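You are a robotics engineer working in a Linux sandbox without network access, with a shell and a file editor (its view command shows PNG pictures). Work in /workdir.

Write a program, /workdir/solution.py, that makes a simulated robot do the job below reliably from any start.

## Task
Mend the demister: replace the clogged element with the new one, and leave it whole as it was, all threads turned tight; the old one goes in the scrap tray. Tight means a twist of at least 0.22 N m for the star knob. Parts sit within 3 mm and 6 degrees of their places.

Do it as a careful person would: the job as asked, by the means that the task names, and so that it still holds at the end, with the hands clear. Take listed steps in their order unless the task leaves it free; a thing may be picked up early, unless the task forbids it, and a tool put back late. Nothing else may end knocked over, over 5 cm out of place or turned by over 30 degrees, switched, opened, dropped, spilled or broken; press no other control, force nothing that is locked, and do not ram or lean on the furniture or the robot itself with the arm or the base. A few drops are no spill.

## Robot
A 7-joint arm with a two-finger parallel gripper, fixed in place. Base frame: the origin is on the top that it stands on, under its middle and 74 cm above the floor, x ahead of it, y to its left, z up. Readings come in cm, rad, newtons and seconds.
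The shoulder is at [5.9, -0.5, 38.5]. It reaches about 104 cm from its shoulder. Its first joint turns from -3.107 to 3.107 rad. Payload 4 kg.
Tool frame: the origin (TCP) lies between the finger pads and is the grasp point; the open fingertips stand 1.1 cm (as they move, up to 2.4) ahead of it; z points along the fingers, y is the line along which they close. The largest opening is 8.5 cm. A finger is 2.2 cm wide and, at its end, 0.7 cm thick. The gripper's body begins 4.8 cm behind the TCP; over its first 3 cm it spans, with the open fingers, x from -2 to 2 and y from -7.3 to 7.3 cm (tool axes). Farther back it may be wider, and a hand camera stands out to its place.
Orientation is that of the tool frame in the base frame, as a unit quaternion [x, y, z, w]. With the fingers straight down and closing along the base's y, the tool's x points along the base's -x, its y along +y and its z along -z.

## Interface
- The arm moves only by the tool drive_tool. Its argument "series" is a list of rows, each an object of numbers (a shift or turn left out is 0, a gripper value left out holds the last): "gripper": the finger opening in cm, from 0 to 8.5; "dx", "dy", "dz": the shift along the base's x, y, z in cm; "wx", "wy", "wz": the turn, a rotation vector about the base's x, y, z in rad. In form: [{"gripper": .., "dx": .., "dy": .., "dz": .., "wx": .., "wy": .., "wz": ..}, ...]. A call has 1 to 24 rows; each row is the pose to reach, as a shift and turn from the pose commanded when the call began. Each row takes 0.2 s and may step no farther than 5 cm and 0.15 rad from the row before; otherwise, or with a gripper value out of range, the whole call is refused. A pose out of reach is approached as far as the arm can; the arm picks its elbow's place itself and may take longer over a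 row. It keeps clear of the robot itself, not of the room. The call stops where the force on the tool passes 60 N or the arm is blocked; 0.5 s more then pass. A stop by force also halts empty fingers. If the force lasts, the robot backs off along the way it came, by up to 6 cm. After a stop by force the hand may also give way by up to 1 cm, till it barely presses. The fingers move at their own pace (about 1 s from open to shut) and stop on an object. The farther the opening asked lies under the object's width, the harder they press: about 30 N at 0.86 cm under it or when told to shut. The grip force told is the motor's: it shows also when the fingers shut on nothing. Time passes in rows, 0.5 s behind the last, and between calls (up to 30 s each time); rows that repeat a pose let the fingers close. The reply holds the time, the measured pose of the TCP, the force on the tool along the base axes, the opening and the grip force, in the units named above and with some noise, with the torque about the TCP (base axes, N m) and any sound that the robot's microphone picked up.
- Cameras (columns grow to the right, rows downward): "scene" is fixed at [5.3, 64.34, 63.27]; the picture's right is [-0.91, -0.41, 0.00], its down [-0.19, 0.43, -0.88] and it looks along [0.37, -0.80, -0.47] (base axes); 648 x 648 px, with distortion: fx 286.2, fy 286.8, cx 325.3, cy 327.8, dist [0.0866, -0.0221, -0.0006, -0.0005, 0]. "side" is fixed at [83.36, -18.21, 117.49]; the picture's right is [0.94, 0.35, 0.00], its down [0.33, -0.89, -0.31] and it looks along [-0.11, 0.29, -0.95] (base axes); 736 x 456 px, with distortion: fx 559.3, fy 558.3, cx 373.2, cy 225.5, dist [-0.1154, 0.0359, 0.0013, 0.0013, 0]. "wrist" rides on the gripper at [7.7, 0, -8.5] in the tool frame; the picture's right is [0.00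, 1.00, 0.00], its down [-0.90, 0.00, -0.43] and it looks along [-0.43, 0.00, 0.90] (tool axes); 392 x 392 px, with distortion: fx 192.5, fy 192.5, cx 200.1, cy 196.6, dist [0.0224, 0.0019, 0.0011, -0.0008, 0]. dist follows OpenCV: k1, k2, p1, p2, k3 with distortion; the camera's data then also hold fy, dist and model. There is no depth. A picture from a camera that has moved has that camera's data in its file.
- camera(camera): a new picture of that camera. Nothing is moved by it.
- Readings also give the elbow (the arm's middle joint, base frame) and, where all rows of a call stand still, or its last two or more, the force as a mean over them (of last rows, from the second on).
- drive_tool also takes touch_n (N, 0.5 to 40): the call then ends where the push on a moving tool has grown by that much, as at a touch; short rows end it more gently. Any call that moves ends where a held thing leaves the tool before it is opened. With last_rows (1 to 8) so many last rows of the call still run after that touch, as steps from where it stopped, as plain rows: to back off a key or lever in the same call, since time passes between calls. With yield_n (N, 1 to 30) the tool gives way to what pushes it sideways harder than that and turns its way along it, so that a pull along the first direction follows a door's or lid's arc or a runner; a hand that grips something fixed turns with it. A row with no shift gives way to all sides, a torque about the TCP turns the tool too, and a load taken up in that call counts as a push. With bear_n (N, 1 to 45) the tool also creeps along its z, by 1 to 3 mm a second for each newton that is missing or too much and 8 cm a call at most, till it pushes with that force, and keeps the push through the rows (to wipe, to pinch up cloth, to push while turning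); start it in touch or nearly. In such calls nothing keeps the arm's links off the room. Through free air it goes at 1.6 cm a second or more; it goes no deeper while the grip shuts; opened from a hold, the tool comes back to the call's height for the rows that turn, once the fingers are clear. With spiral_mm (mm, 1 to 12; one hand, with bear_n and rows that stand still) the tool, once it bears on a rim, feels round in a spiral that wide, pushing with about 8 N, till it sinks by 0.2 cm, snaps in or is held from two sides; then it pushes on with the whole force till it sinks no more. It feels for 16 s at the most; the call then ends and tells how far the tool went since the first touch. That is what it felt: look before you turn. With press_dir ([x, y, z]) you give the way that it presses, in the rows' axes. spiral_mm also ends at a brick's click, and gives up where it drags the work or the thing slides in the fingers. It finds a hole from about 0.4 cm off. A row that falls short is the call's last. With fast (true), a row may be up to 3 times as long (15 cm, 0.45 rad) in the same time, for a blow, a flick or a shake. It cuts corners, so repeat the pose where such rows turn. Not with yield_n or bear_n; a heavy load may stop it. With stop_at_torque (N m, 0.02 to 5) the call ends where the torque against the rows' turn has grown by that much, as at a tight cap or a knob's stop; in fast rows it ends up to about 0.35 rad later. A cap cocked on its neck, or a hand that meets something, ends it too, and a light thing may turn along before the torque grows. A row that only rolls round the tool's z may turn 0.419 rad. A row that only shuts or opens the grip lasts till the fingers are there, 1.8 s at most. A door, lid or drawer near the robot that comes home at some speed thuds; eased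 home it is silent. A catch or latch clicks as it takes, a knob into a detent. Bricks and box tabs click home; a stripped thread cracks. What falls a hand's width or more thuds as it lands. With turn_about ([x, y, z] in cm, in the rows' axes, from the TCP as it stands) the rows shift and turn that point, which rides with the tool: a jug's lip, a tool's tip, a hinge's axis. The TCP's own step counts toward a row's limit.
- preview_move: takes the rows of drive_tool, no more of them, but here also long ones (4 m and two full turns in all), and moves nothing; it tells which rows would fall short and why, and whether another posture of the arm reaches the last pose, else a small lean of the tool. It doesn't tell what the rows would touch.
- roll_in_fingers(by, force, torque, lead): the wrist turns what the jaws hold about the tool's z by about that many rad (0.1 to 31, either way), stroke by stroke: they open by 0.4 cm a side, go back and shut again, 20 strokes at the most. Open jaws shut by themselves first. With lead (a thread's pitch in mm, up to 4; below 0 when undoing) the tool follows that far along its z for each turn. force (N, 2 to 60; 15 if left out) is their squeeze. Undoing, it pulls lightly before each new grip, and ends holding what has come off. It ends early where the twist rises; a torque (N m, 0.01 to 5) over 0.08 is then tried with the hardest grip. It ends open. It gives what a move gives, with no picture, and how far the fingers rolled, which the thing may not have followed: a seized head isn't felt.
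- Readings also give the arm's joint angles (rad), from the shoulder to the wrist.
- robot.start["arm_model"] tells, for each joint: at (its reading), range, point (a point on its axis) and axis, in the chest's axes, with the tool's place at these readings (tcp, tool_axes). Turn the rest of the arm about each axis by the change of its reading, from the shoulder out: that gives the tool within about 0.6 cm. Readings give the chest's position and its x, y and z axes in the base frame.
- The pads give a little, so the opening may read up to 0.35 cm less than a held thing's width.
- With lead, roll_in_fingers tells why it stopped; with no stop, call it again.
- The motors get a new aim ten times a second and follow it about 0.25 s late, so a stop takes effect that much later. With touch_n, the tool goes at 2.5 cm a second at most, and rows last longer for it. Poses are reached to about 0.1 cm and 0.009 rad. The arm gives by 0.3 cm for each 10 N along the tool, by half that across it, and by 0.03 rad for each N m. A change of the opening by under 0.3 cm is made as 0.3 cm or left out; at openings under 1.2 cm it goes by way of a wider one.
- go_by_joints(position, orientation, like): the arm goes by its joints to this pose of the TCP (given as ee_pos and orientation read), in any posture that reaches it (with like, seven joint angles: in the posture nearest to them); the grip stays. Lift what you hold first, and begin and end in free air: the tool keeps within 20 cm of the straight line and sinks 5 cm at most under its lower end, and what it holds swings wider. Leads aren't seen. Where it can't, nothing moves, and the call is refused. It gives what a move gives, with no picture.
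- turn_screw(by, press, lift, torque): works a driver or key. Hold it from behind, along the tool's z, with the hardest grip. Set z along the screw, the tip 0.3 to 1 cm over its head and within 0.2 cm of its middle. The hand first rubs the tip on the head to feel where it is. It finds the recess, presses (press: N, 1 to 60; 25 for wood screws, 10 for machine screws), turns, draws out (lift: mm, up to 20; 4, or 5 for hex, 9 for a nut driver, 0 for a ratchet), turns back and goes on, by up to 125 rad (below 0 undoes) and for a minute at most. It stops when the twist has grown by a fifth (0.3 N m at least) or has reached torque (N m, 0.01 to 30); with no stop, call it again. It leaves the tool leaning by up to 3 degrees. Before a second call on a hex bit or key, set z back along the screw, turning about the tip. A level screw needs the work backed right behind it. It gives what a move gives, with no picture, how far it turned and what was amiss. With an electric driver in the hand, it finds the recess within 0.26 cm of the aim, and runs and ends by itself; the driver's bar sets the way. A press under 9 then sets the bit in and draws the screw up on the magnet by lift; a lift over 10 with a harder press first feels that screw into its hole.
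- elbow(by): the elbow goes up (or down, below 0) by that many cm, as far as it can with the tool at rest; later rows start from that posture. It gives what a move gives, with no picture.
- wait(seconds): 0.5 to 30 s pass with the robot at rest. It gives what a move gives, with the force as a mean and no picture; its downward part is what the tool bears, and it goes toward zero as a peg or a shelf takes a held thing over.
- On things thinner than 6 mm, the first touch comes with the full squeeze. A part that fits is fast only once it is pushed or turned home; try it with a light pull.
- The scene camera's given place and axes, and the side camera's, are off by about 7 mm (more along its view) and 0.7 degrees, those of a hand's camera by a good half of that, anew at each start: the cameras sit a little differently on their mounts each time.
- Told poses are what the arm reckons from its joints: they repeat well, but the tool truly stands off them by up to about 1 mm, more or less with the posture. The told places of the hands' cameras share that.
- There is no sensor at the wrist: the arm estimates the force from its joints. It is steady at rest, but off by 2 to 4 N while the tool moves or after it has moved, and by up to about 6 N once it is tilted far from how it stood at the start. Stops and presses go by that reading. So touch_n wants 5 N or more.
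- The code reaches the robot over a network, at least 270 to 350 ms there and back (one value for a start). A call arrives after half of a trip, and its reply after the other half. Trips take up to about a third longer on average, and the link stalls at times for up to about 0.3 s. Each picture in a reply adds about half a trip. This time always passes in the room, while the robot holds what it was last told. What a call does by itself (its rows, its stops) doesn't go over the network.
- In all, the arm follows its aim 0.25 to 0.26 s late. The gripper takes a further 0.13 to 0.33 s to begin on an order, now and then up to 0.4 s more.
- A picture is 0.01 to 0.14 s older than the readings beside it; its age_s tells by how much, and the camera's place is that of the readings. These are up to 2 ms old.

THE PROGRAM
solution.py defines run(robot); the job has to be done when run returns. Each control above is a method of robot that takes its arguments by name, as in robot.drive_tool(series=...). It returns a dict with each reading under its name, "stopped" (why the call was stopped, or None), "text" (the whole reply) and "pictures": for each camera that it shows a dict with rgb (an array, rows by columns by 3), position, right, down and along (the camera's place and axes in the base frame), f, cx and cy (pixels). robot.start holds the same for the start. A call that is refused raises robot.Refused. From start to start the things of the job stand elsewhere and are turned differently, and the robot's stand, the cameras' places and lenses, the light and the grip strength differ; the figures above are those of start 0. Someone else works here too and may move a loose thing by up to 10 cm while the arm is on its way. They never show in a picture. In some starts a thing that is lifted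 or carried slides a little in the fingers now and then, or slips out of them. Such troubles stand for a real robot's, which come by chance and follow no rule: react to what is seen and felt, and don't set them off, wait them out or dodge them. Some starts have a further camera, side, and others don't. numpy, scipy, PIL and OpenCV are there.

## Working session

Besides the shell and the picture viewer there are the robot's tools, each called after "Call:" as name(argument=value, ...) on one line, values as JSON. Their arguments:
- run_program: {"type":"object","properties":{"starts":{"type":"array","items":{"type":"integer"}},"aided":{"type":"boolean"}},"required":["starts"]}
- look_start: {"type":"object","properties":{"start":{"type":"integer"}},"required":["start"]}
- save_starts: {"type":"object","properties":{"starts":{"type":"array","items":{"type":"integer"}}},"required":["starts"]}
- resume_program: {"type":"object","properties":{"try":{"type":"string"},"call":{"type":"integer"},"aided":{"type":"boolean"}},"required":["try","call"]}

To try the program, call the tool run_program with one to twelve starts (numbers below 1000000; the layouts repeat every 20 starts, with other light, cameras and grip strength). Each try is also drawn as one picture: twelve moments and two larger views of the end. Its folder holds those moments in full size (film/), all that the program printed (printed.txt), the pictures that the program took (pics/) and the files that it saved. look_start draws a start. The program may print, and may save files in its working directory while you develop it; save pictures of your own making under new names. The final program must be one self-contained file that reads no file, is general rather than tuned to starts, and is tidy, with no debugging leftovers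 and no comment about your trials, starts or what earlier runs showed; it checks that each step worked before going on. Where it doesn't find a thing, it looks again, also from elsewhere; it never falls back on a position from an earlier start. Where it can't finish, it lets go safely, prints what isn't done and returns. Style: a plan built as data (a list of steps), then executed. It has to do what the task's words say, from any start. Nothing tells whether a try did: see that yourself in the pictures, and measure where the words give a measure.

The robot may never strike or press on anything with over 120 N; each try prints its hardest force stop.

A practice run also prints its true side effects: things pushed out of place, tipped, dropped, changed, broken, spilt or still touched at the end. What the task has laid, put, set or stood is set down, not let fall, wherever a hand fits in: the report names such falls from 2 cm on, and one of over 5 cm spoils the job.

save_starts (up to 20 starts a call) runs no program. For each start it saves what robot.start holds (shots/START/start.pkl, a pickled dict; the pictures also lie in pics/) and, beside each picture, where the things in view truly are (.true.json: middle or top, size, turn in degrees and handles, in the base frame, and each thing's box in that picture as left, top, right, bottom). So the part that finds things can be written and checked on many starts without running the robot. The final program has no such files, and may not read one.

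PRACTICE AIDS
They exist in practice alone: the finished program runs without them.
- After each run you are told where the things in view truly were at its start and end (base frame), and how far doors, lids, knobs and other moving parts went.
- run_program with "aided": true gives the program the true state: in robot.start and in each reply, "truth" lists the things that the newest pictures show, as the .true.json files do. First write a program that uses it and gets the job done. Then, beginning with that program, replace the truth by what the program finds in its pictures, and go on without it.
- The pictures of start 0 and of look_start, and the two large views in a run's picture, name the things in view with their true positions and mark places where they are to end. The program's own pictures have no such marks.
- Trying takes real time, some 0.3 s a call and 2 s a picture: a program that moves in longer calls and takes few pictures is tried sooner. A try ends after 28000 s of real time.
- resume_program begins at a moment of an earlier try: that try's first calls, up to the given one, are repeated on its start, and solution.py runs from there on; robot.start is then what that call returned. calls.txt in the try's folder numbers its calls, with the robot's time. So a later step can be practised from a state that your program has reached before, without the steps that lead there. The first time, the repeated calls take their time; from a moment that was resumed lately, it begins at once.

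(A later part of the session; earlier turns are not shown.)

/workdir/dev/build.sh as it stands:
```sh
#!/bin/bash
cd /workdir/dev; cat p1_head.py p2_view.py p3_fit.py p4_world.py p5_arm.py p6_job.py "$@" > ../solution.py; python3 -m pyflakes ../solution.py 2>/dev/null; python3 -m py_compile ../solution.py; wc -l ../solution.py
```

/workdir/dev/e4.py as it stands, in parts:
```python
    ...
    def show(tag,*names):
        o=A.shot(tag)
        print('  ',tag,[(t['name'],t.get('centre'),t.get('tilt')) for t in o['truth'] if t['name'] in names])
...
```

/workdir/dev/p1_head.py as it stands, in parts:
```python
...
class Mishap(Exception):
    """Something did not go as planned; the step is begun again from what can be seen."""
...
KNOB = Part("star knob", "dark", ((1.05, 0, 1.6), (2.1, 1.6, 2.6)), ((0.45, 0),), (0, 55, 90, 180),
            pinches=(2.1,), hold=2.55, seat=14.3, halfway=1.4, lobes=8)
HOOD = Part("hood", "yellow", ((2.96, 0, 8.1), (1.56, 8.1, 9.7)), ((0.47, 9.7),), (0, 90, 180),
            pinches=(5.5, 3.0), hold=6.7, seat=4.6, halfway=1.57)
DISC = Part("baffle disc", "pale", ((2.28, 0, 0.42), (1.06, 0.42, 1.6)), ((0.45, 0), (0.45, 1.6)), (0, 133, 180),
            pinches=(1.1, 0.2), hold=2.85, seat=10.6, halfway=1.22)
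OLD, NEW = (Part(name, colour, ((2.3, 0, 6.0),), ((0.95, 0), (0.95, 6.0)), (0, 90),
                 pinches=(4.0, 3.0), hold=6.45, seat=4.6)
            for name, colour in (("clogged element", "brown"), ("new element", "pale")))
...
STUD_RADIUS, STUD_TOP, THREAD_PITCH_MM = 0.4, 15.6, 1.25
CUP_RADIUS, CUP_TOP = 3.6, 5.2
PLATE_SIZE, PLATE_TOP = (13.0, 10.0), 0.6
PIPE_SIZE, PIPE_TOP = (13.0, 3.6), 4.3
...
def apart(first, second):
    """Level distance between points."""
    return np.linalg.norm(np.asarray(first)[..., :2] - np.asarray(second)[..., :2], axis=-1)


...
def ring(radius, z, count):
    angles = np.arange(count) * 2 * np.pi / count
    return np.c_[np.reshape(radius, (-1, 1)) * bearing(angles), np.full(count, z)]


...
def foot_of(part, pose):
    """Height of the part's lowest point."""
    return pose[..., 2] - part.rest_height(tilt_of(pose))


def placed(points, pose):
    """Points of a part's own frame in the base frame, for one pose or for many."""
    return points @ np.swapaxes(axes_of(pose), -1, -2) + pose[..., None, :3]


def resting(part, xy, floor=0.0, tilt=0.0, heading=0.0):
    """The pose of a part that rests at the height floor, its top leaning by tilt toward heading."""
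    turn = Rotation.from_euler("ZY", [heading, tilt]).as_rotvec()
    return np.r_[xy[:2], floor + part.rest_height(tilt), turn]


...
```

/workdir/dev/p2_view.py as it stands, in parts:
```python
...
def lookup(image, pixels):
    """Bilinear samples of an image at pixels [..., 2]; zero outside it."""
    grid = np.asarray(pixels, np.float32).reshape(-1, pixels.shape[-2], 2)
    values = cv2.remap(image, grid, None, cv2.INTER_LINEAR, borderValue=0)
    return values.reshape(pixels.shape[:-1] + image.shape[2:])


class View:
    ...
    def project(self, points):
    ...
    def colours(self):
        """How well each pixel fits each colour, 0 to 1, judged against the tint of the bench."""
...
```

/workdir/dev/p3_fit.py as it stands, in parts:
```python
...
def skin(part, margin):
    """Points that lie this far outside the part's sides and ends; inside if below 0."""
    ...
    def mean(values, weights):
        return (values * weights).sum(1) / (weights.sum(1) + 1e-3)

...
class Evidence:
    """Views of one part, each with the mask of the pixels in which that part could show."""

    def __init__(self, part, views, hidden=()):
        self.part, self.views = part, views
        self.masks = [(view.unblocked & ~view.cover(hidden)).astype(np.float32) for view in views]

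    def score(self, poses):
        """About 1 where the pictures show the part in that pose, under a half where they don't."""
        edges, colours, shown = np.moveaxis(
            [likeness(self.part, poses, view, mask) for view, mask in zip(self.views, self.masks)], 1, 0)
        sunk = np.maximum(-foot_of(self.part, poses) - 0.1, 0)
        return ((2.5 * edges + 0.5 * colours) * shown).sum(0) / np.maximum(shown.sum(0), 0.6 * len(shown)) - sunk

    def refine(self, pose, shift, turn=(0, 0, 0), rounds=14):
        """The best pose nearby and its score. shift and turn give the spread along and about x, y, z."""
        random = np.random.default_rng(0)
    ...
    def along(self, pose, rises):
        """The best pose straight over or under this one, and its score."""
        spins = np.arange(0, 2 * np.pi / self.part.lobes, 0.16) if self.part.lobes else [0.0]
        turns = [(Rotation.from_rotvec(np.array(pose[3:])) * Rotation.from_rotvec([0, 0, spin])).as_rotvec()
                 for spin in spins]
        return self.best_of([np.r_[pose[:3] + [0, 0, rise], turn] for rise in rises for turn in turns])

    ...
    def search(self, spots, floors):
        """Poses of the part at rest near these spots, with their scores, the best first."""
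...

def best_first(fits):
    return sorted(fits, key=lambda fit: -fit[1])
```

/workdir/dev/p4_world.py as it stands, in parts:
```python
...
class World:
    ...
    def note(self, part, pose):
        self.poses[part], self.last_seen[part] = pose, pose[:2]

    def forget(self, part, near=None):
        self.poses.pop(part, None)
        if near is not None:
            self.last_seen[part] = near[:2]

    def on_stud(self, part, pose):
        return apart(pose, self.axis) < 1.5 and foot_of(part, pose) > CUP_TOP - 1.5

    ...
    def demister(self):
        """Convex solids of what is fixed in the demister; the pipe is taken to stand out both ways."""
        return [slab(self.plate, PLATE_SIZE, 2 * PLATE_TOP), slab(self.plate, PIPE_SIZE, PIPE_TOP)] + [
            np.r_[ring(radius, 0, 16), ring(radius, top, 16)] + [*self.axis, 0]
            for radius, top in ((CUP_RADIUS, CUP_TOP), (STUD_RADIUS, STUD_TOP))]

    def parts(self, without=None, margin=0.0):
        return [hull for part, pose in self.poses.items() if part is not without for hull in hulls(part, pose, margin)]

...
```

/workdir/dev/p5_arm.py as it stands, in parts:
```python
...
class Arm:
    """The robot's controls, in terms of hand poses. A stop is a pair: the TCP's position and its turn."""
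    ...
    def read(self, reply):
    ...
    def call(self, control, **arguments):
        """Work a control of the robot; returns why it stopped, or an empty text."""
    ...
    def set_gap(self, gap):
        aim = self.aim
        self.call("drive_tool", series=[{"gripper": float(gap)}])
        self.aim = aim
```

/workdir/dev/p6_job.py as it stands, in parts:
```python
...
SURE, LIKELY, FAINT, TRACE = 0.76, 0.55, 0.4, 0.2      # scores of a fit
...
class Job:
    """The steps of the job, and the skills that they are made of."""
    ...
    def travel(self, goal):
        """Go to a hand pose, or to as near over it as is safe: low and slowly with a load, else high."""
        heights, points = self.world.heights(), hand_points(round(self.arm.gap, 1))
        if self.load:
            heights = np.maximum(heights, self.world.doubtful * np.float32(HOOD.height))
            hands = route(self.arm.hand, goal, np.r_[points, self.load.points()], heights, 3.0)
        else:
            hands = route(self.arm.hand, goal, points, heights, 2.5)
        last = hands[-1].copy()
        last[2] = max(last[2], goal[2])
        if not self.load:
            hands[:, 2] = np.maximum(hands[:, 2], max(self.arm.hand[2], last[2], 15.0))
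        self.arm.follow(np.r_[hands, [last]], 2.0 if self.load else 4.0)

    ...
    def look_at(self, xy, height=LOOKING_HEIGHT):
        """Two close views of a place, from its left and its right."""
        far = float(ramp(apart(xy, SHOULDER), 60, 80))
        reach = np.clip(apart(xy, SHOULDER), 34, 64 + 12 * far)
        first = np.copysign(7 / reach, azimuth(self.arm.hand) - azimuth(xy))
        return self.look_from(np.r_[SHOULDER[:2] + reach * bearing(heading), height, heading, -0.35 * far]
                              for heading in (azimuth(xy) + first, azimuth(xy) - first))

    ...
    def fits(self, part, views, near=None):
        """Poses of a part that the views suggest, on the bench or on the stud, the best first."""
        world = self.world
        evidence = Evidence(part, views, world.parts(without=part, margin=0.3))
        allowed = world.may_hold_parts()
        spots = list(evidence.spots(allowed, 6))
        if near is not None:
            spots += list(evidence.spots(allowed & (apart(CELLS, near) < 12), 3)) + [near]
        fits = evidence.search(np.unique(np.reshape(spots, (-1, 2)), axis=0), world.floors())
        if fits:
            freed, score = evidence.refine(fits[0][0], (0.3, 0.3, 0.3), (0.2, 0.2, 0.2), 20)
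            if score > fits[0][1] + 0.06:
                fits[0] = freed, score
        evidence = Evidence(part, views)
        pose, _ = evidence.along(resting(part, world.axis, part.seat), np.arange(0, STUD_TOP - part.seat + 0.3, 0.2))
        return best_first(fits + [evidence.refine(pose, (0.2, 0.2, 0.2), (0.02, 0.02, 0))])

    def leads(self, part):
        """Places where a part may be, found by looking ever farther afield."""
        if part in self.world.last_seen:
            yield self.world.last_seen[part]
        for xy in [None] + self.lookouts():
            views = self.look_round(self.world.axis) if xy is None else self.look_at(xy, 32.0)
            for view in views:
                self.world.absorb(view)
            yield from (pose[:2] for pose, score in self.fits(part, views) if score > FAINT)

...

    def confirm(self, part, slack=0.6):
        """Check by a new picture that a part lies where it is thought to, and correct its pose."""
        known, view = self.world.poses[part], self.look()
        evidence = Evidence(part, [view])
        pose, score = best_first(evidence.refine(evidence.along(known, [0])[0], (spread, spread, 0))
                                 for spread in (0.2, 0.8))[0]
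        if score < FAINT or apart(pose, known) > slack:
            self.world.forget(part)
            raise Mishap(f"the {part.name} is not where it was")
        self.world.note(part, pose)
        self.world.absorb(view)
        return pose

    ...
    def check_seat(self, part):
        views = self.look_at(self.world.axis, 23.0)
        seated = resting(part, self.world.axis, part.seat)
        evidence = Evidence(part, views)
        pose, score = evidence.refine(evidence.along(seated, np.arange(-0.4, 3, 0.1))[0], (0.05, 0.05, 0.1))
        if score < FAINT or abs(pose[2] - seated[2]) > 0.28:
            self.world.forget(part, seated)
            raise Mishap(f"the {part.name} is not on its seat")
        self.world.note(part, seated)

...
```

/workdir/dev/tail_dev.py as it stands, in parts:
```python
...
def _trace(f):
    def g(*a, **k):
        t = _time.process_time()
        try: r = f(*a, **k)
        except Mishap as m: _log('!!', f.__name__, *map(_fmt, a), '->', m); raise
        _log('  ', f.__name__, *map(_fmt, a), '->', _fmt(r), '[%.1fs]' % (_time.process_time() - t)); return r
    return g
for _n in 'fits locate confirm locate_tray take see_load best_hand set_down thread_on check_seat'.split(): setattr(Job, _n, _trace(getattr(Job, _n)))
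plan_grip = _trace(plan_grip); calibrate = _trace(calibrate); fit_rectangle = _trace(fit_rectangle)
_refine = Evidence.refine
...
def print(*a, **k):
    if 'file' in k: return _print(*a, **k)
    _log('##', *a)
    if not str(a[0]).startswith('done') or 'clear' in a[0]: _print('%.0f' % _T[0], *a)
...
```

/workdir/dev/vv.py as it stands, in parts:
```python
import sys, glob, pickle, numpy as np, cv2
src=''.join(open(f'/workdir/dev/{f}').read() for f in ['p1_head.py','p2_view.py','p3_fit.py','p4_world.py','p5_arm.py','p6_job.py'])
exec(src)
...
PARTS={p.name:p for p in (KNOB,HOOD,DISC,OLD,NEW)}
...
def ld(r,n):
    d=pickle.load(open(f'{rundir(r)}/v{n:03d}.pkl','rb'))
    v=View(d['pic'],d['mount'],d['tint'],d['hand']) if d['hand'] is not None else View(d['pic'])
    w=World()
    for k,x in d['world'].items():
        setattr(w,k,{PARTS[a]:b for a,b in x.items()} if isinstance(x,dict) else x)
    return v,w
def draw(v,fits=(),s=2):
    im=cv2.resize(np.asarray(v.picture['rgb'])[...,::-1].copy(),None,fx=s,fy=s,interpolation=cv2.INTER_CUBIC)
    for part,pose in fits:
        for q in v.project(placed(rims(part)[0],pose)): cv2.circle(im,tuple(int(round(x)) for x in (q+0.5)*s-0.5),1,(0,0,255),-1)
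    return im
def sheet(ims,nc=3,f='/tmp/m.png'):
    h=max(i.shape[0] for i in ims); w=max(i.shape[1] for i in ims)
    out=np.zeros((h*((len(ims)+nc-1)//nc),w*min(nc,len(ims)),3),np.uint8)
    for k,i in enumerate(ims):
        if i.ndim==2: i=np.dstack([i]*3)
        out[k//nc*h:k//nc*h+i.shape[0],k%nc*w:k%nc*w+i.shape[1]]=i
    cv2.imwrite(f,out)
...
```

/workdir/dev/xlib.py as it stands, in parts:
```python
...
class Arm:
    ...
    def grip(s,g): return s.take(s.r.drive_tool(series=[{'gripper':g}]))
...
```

```bash
cd /workdir/dev; grep -n -E "look [0-9]+|fits|check_seat" ../runs/012_start39/trace.txt | sed 's/  */ /g' | cut -c1-80 | sed -n '12,60p' | paste - - - ; OMP_NUM_THREADS=1 python3 - <<'EOF'
exec(open('/workdir/dev/vv.py').read().split("if __name__")[0])
ims=[]
for r,ns in (('012_start39',(14,15,32,34)),):
    for n in ns:
        v,w=ld(r,n); im=draw(v,s=2)
        for pts in w.demister():
            for q in v.project(pts): cv2.circle(im,tuple(int(round(x)) for x in (q+0.5)*2-0.5),2,(0,0,255),-1)
        ims.append(im)
sheet(ims,2)
EOF
```

```text
28: 46.9 look 11	32: 46.9 fits new element ( ) -> (([34.58 38.92 2.91] t0 1.13) ([26.01 30.75 2.5	36: 53.7 look 12
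38: 56.3 look 13	39: 56.3 fits new element ( ) [34.58 38.92] -> (([34.54 39.04 3.06] t0 1.12) ([3	45: 62.2 look 14
51: 67.7 look 15	65: 288.1 look 16	77: 295.4 look 17
83: 303.1 look 18	95: 320.3 look 19	107: 325.6 look 20
113: 332.8 look 21	124: 348.2 look 22	134: 352.0 look 23
136: 354.7 look 24	142: 360.6 look 25	149: 369.4 look 26
158: 380.6 look 27	163: 390.4 look 28	169: 393.9 look 29
171: 396.4 look 30	180: 401.2 look 31	186: 406.4 look 32
194: 414.1 look 33	200: 426.4 look 34	207: 432.7 look 35
209: 435.4 look 36	211: 435.4 check_seat new element -> None [0.2s]	218: 441.9 look 37
224: 447.0 look 38	232: 454.5 look 39	237: 462.4 look 40
244: 469.0 look 41	246: 471.7 look 42	248: 471.7 check_seat baffle disc -> None [0.2s]
255: 477.1 look 43	261: 484.0 look 44	269: 492.1 look 45
275: 504.5 look 46	282: 511.3 look 47	284: 514.0 look 48
286: 514.0 check_seat hood -> None [0.2s]	293: 519.0 look 49	299: 524.5 look 50
308: 534.6 look 51	313: 539.8 look 52	325: 750.0 look 53
327: 752.6 look 54		
```

View /tmp/m.png

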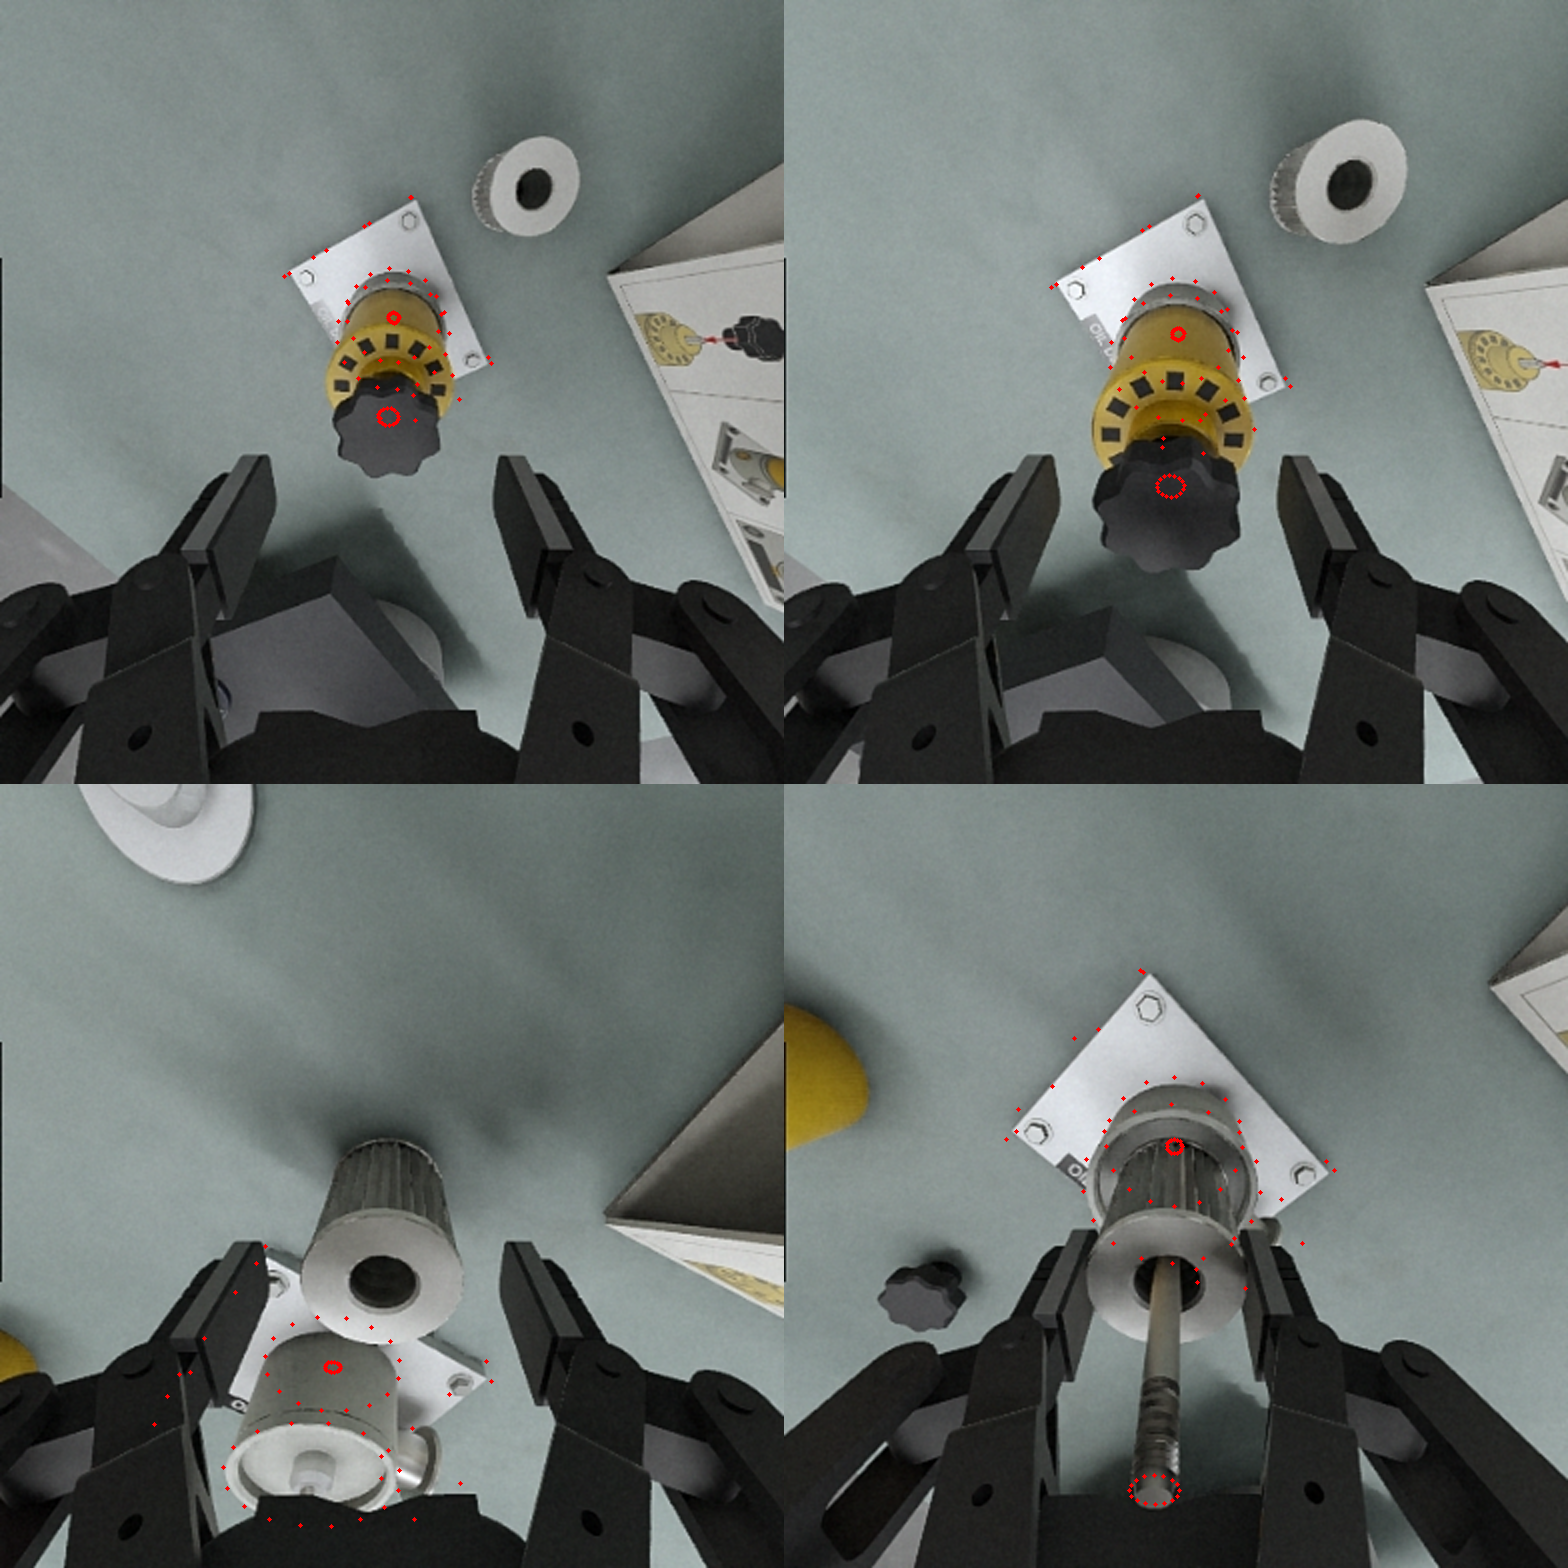

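```bash
cd /workdir/dev; python3 - <<'EOF'
def rep(a,b):
    global s
    assert s.count(a)==1,(a,s.count(a))
    s=s.replace(a,b)
s=open('p3_fit.py').read()
rep('''    """Views of one part, each with the mask of the pixels in which that part could show."""

    def __init__(self, part, views, hidden=()):
        self.part, self.views = part, views
''','''    """Views of one part, each with the mask of the pixels in which that part could show.

    Given the demister's axis, poses that reach into its body count as unlikely.
    """

    def __init__(self, part, views, hidden=(), axis=None):
        self.part, self.views, self.axis = part, views, axis
''')
rep('''        sunk = np.maximum(-foot_of(self.part, poses) - 0.1, 0)
''','''        sunk = np.maximum(-foot_of(self.part, poses) - 0.1, 0)
        if self.axis is not None:
            points = placed(skin(self.part, 0.0), poses)
            sunk += np.minimum(BODY_RADIUS - apart(points, self.axis), BODY_TOP - points[..., 2]).max(1).clip(0) / 2
''')
open('p3_fit.py','w').write(s)
s=open('p1_head.py').read()
rep("CUP_RADIUS, CUP_TOP = 3.6, 5.2\n","BODY_RADIUS, BODY_TOP = 3.2, 4.4\nCUP_RADIUS, CUP_TOP = 3.6, 5.2\n")
open('p1_head.py','w').write(s)
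s=open('p6_job.py').read()
rep("world.parts(without=part, margin=0.3))","world.parts(without=part, margin=0.3), world.axis)")
open('p6_job.py','w').write(s)
EOF
cat > e7.py <<'EOF'
exec(open('/workdir/dev/vv.py').read().split("if __name__")[0])
import re,os
class J(Job):
    def __init__(s,w): s.world=w
for d in sorted(glob.glob('/workdir/runs/012_*')):
    r=os.path.basename(d); last=0; out=[]
    for l in open(d+'/trace.txt'):
        m=re.search(r'look (\d+)',l)
        if m: last=int(m.group(1))
        m=re.search(r'check_seat (new element|baffle disc|hood)|fits (new element)',l)
        if m and last>14:
            (a,w),(b,_)=ld(r,last-1),ld(r,last)
            name=m.group(1)
            todo={'new element':(NEW,DISC),'baffle disc':(DISC,HOOD),'hood':(KNOB,),None:(NEW,)}[name]
            for p in todo:
                pos=p.name==name
                if name and not pos: w.note(PARTS[name],resting(PARTS[name],w.axis,PARTS[name].seat))
                f=J(w).fits(p,[a,b],w.axis)
                st=[(s,q) for q,s in f if w.on_stud(p,q)][0]
                known=w.poses.get(p)
                fb=[(s,q) for q,s in f if not w.on_stud(p,q) and apart(q,w.axis)<10 and (known is None or apart(q,known)>4)][:1]
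                out.append('%s%s %.2f@%.1f/%s'%(p.name[:3],'+' if pos else '-',st[0],foot_of(p,st[1]),'%.2f'%fb[0][0] if fb else ''))
    print(r,' '.join(out),flush=True)
EOF
OMP_NUM_THREADS=1 python3 e7.py
```

```text
012_start22 
012_start25 
012_start26 
012_start28 
012_start30 
012_start31 
012_start32 
012_start33 
012_start34 
012_start35 
012_start36 
012_start39 
```

```bash
cd /workdir/dev; sed -i 's/check_seat (new/check_seat +(new/; s/|fits (new/|fits +(new/' e7.py; OMP_NUM_THREADS=1 python3 e7.py
```

```text
012_start22 new- 0.02@7.4/0.60 new+ 0.57@4.7/0.25 baf- 0.71@10.4/ baf+ 0.61@10.8/0.53 hoo- 0.09@4.3/ sta- 0.03@14.1/
012_start25 new- 0.05@5.8/ new- 0.05@7.2/0.35 new+ 0.57@4.6/ baf- 0.71@10.4/ baf+ 0.66@10.7/0.45 hoo- 0.11@4.5/ sta- 0.04@14.0/
012_start26 new- 0.13@11.7/ new+ 0.57@4.6/ baf- 0.71@10.2/ baf+ 0.65@10.7/0.46 hoo- 0.10@4.4/ sta- 0.11@13.8/
012_start28 new+ 0.65@4.6/0.24 baf- 0.76@10.3/ baf+ 0.68@10.7/0.49 hoo- 0.14@4.6/ sta- 0.02@15.6/
012_start30 new+ 0.62@4.6/ baf- 0.75@10.3/ baf+ 0.69@10.6/0.47 hoo- 0.12@4.4/ sta- -0.00@15.1/
012_start31 new- 0.02@13.3/0.33 new+ 0.61@4.6/ baf- 0.71@10.3/ baf+ 0.62@10.6/ hoo- 0.09@4.4/ sta- 0.06@14.0/
012_start32 new+ 0.57@4.6/ baf- 0.69@10.4/ baf+ 0.65@10.6/0.50 hoo- 0.11@4.4/ sta- 0.05@14.0/
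012_start33 new+ 0.60@4.6/0.26 baf- 0.73@10.4/ baf+ 0.65@10.7/0.46 hoo- 0.10@4.4/ sta- 0.05@13.8/
012_start34 new- 0.00@15.0/ new+ 0.58@4.6/ baf- 0.72@10.3/ baf+ 0.65@10.7/0.48 hoo- 0.13@4.3/ sta- 0.04@15.4/
012_start35 new+ 0.61@4.6/0.26 baf- 0.74@10.4/ baf+ 0.65@10.8/0.51 hoo- 0.11@4.2/ sta- 0.01@15.5/
012_start36 new+ 0.65@4.6/ baf- 0.73@10.3/ baf+ 0.69@10.7/ hoo- 0.14@4.5/ sta- 0.04@15.4/
012_start39 new+ 0.64@4.6/ baf- 0.80@10.3/0.66 baf+ 0.85@10.6/0.66 hoo- 0.11@4.3/ sta- 0.02@15.1/
```

```bash
cd /workdir/dev; cat > e8.py <<'EOF'
exec(open('/workdir/dev/vv.py').read().split("if __name__")[0])
import re,os
ims=[]
for d in sorted(glob.glob('/workdir/runs/012_*')):
    r=os.path.basename(d); last=0; out=[]
    for l in open(d+'/trace.txt'):
        m=re.search(r'look (\d+)',l)
        if m: last=int(m.group(1))
        m=re.search(r'check_seat +(new element|baffle disc)',l)
        if m:
            (a,w),(b,_)=ld(r,last-1),ld(r,last)
            e=Evidence(DISC,[a,b])
            sc=[e.refine(resting(DISC,w.axis,z),(0.05,0.05,0))[1] for z in (10.2,10.4,10.6,10.8)]
            ringp=ring(0.7,10.6,16)+[*w.axis,0]
            out.append(m.group(1)[:3]+str(np.array(sc))+' pale %.2f'%np.mean([lookup(v.colours['pale'],v.project(ringp)) for v in (a,b)]))
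            if len(ims)<12:
                px=a.project(np.r_[w.axis,11][None])[0].astype(int)
                ims.append(cv2.resize(np.asarray(a.picture['rgb'])[px[1]-40:px[1]+40,px[0]-40:px[0]+40,::-1].copy(),None,fx=3,fy=3,interpolation=cv2.INTER_CUBIC))
    print(r,' '.join(out),flush=True)
sheet(ims,6)
EOF
OMP_NUM_THREADS=1 python3 e8.py
```

```text
012_start22 new[0.67 0.7  0.69 0.65] pale 0.44 baf[0.51 0.55 0.6  0.61] pale 1.00
012_start25 new[0.69 0.71 0.68 0.62] pale 0.48 baf[0.55 0.6  0.64 0.65] pale 1.00
012_start26 new[0.69 0.7  0.67 0.61] pale 0.41 baf[0.57 0.61 0.64 0.64] pale 1.00
012_start28 new[0.74 0.75 0.72 0.65] pale 0.34 baf[0.59 0.65 0.68 0.67] pale 1.00
012_start30 new[0.73 0.75 0.7  0.62] pale 0.41 baf[0.59 0.65 0.69 0.65] pale 1.00
012_start31 new[0.69 0.71 0.67 0.59] pale 0.30 baf[0.52 0.57 0.61 0.61] pale 1.00
012_start32 new[0.67 0.69 0.68 0.62] pale 0.40 baf[0.56 0.6  0.63 0.63] pale 1.00
012_start33 new[0.7  0.72 0.7  0.66] pale 0.49 baf[0.55 0.6  0.64 0.64] pale 1.00
012_start34 new[0.69 0.7  0.68 0.61] pale 0.48 baf[0.54 0.6  0.63 0.64] pale 1.00
012_start35 new[0.72 0.74 0.72 0.66] pale 0.50 baf[0.54 0.57 0.62 0.64] pale 1.00
012_start36 new[0.72 0.72 0.66 0.59] pale 0.32 baf[0.57 0.64 0.68 0.69] pale 1.00
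012_start39 new[0.78 0.8  0.75 0.66] pale 0.29 baf[0.69 0.78 0.83 0.82] pale 0.98
```

View /tmp/m.png

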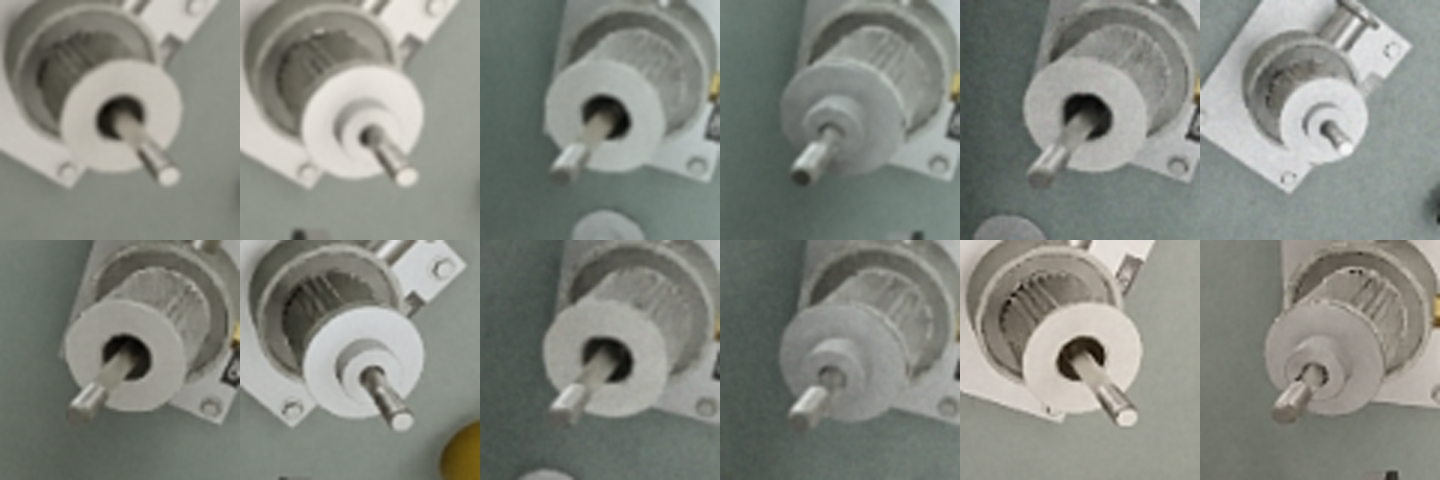

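```bash
cd /workdir/dev; python3 - <<'EOF'
def rep(a,b):
    global s
    assert s.count(a)==1,(a,s.count(a))
    s=s.replace(a,b)
s=open('p3_fit.py').read()
rep('''def best_first(fits):''','''def fit_on_stud(part, views, axis):
    """The likeliest pose of a part on the stud, and its score."""
    evidence = Evidence(part, views)
    pose, _ = evidence.along(resting(part, axis, part.seat), np.arange(0, STUD_TOP - part.seat + 0.3, 0.1))
    pose, score = evidence.refine(pose, (0.1, 0.1, 0.1), (0.02, 0.02, 0))
    if part.colour == "pale":       # it stands out less from the demister than from the bench
        score += 0.25
    if part is DISC:                # the bare top of an element looks much like it, but for the dark bore
        bore = placed(ring(0.7, -part.height / 2, 16), pose)
        score -= 1 - np.mean([lookup(view.colours["pale"], view.project(bore)) for view in views])
    return pose, score


def best_first(fits):''')
open('p3_fit.py','w').write(s)
s=open('p6_job.py').read()
old=s[s.index("        evidence = Evidence(part, views)\n        pose, _ = evidence.along(resting(part, world.axis, part.seat)"):s.index("    def leads(")]
rep(old,"        return best_first(fits + [fit_on_stud(part, views, world.axis)])\n\n")
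old=s[s.index("        views = self.look_at(self.world.axis, 23.0)"):s.index("            self.world.forget(part, seated)")]
rep(old,'''        seated = resting(part, self.world.axis, part.seat)
        pose, score = fit_on_stud(part, self.look_at(self.world.axis, 23.0), self.world.axis)
        if score < LIKELY or abs(pose[2] - seated[2]) > 0.28:
''')
rep("        if score < FAINT or apart(pose, known) > slack:","        if score < (TRACE if apart(known, self.world.axis) < 9 else FAINT) or apart(pose, known) > 0.6:")
rep("def confirm(self, part, slack=0.6):","def confirm(self, part):")
rep('''                if self.load:
                    put_down()
''','''                if self.load:
                    part = self.load.part
                    put_down()
                    self.world.forget(part)
''')
open('p6_job.py','w').write(s)
t=open('tail_dev.py').read()
t=t.replace("plan_grip = _trace(plan_grip);","plan_grip = _trace(plan_grip); fit_on_stud = _trace(fit_on_stud);")
open('tail_dev.py','w').write(t)
EOF
cat > tail_fault.py <<'EOF'
# practice-only fault injection: let go of the load at a random moment of a carry
import os as _os
_R = np.random.default_rng(int.from_bytes(_os.urandom(4), 'little'))
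_F = {'job': None, 'left': None, 'n': 0, 'load': None}
_P, _MAX = 0.3, 3
_init = Job.__init__
def _i(self, robot): _init(self, robot); _F['job'] = self
Job.__init__ = _i
_drive = Arm.drive
def _d(self, stops, **options):
    load = _F['job'].load
    if load is not _F['load']:
        _F['load'] = load
        _F['left'] = int(_R.integers(3, 30)) if load and _F['n'] < _MAX and _R.random() < _P else None
    if load is None or _F['left'] is None: return _drive(self, stops, **options)
    if _F['left'] >= len(stops):
        _F['left'] -= len(stops); return _drive(self, stops, **options)
    k = _F['left']; _F['left'] = None; _F['n'] += 1
    use = stops[:k + 4]
    rows = [dict(zip(("dx", "dy", "dz", "wx", "wy", "wz"), np.r_[p - self.aim[0], (t * self.aim[1].inv()).as_rotvec()].tolist())) for p, t in use]
    for r in rows[k:]: r['gripper'] = min(load.grip.width + 2.0, 8.5)
    self.call('drive_tool', series=rows, **options); self.set_gap(min(load.grip.width + 2.0, 8.5))
    raise Mishap('INJECTED drop of %s at %s' % (load.part.name, np.round(load.pose(self.hand)[:3], 0)))
Arm.drive = _d
ATTEMPTS = 7
EOF
./build.sh tail_dev.py tail_fault.py; OMP_NUM_THREADS=1 python3 e7.py | head -5;  rm -f ../runs/01[01]_*/v*.pkl
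```

```text
1489 ../solution.py
012_start22 new- 0.27@7.4/0.60 new+ 0.82@4.7/0.25 baf- 0.47@10.4/ baf+ 0.87@10.7/0.53 hoo- 0.09@4.4/ sta- 0.03@14.1/
012_start25 new- 0.29@5.7/ new- 0.29@7.3/0.35 new+ 0.82@4.6/ baf- 0.47@10.4/ baf+ 0.90@10.6/0.45 hoo- 0.11@4.5/ sta- 0.04@14.1/
012_start26 new- 0.38@11.7/ new+ 0.82@4.6/ baf- 0.35@10.4/ baf+ 0.89@10.6/0.46 hoo- 0.10@4.5/ sta- 0.07@14.1/
012_start28 new+ 0.90@4.6/0.24 baf- 0.38@10.3/ baf+ 0.93@10.7/0.49 hoo- 0.14@4.5/ sta- 0.02@15.6/
012_start30 new+ 0.87@4.6/ baf- 0.43@10.4/ baf+ 0.94@10.6/0.47 hoo- 0.11@4.4/ sta- 0.01@15.2/Traceback (most recent call last):
  File "/workdir/dev/e7.py", line 23, in <module>
    print(r,' '.join(out),flush=True)
    ~~~~~^^^^^^^^^^^^^^^^^^^^^^^^^^^^
BrokenPipeError: [Errno 32] Broken pipe
Exception ignored on flushing sys.stdout:
BrokenPipeError: [Errno 32] Broken pipe
```

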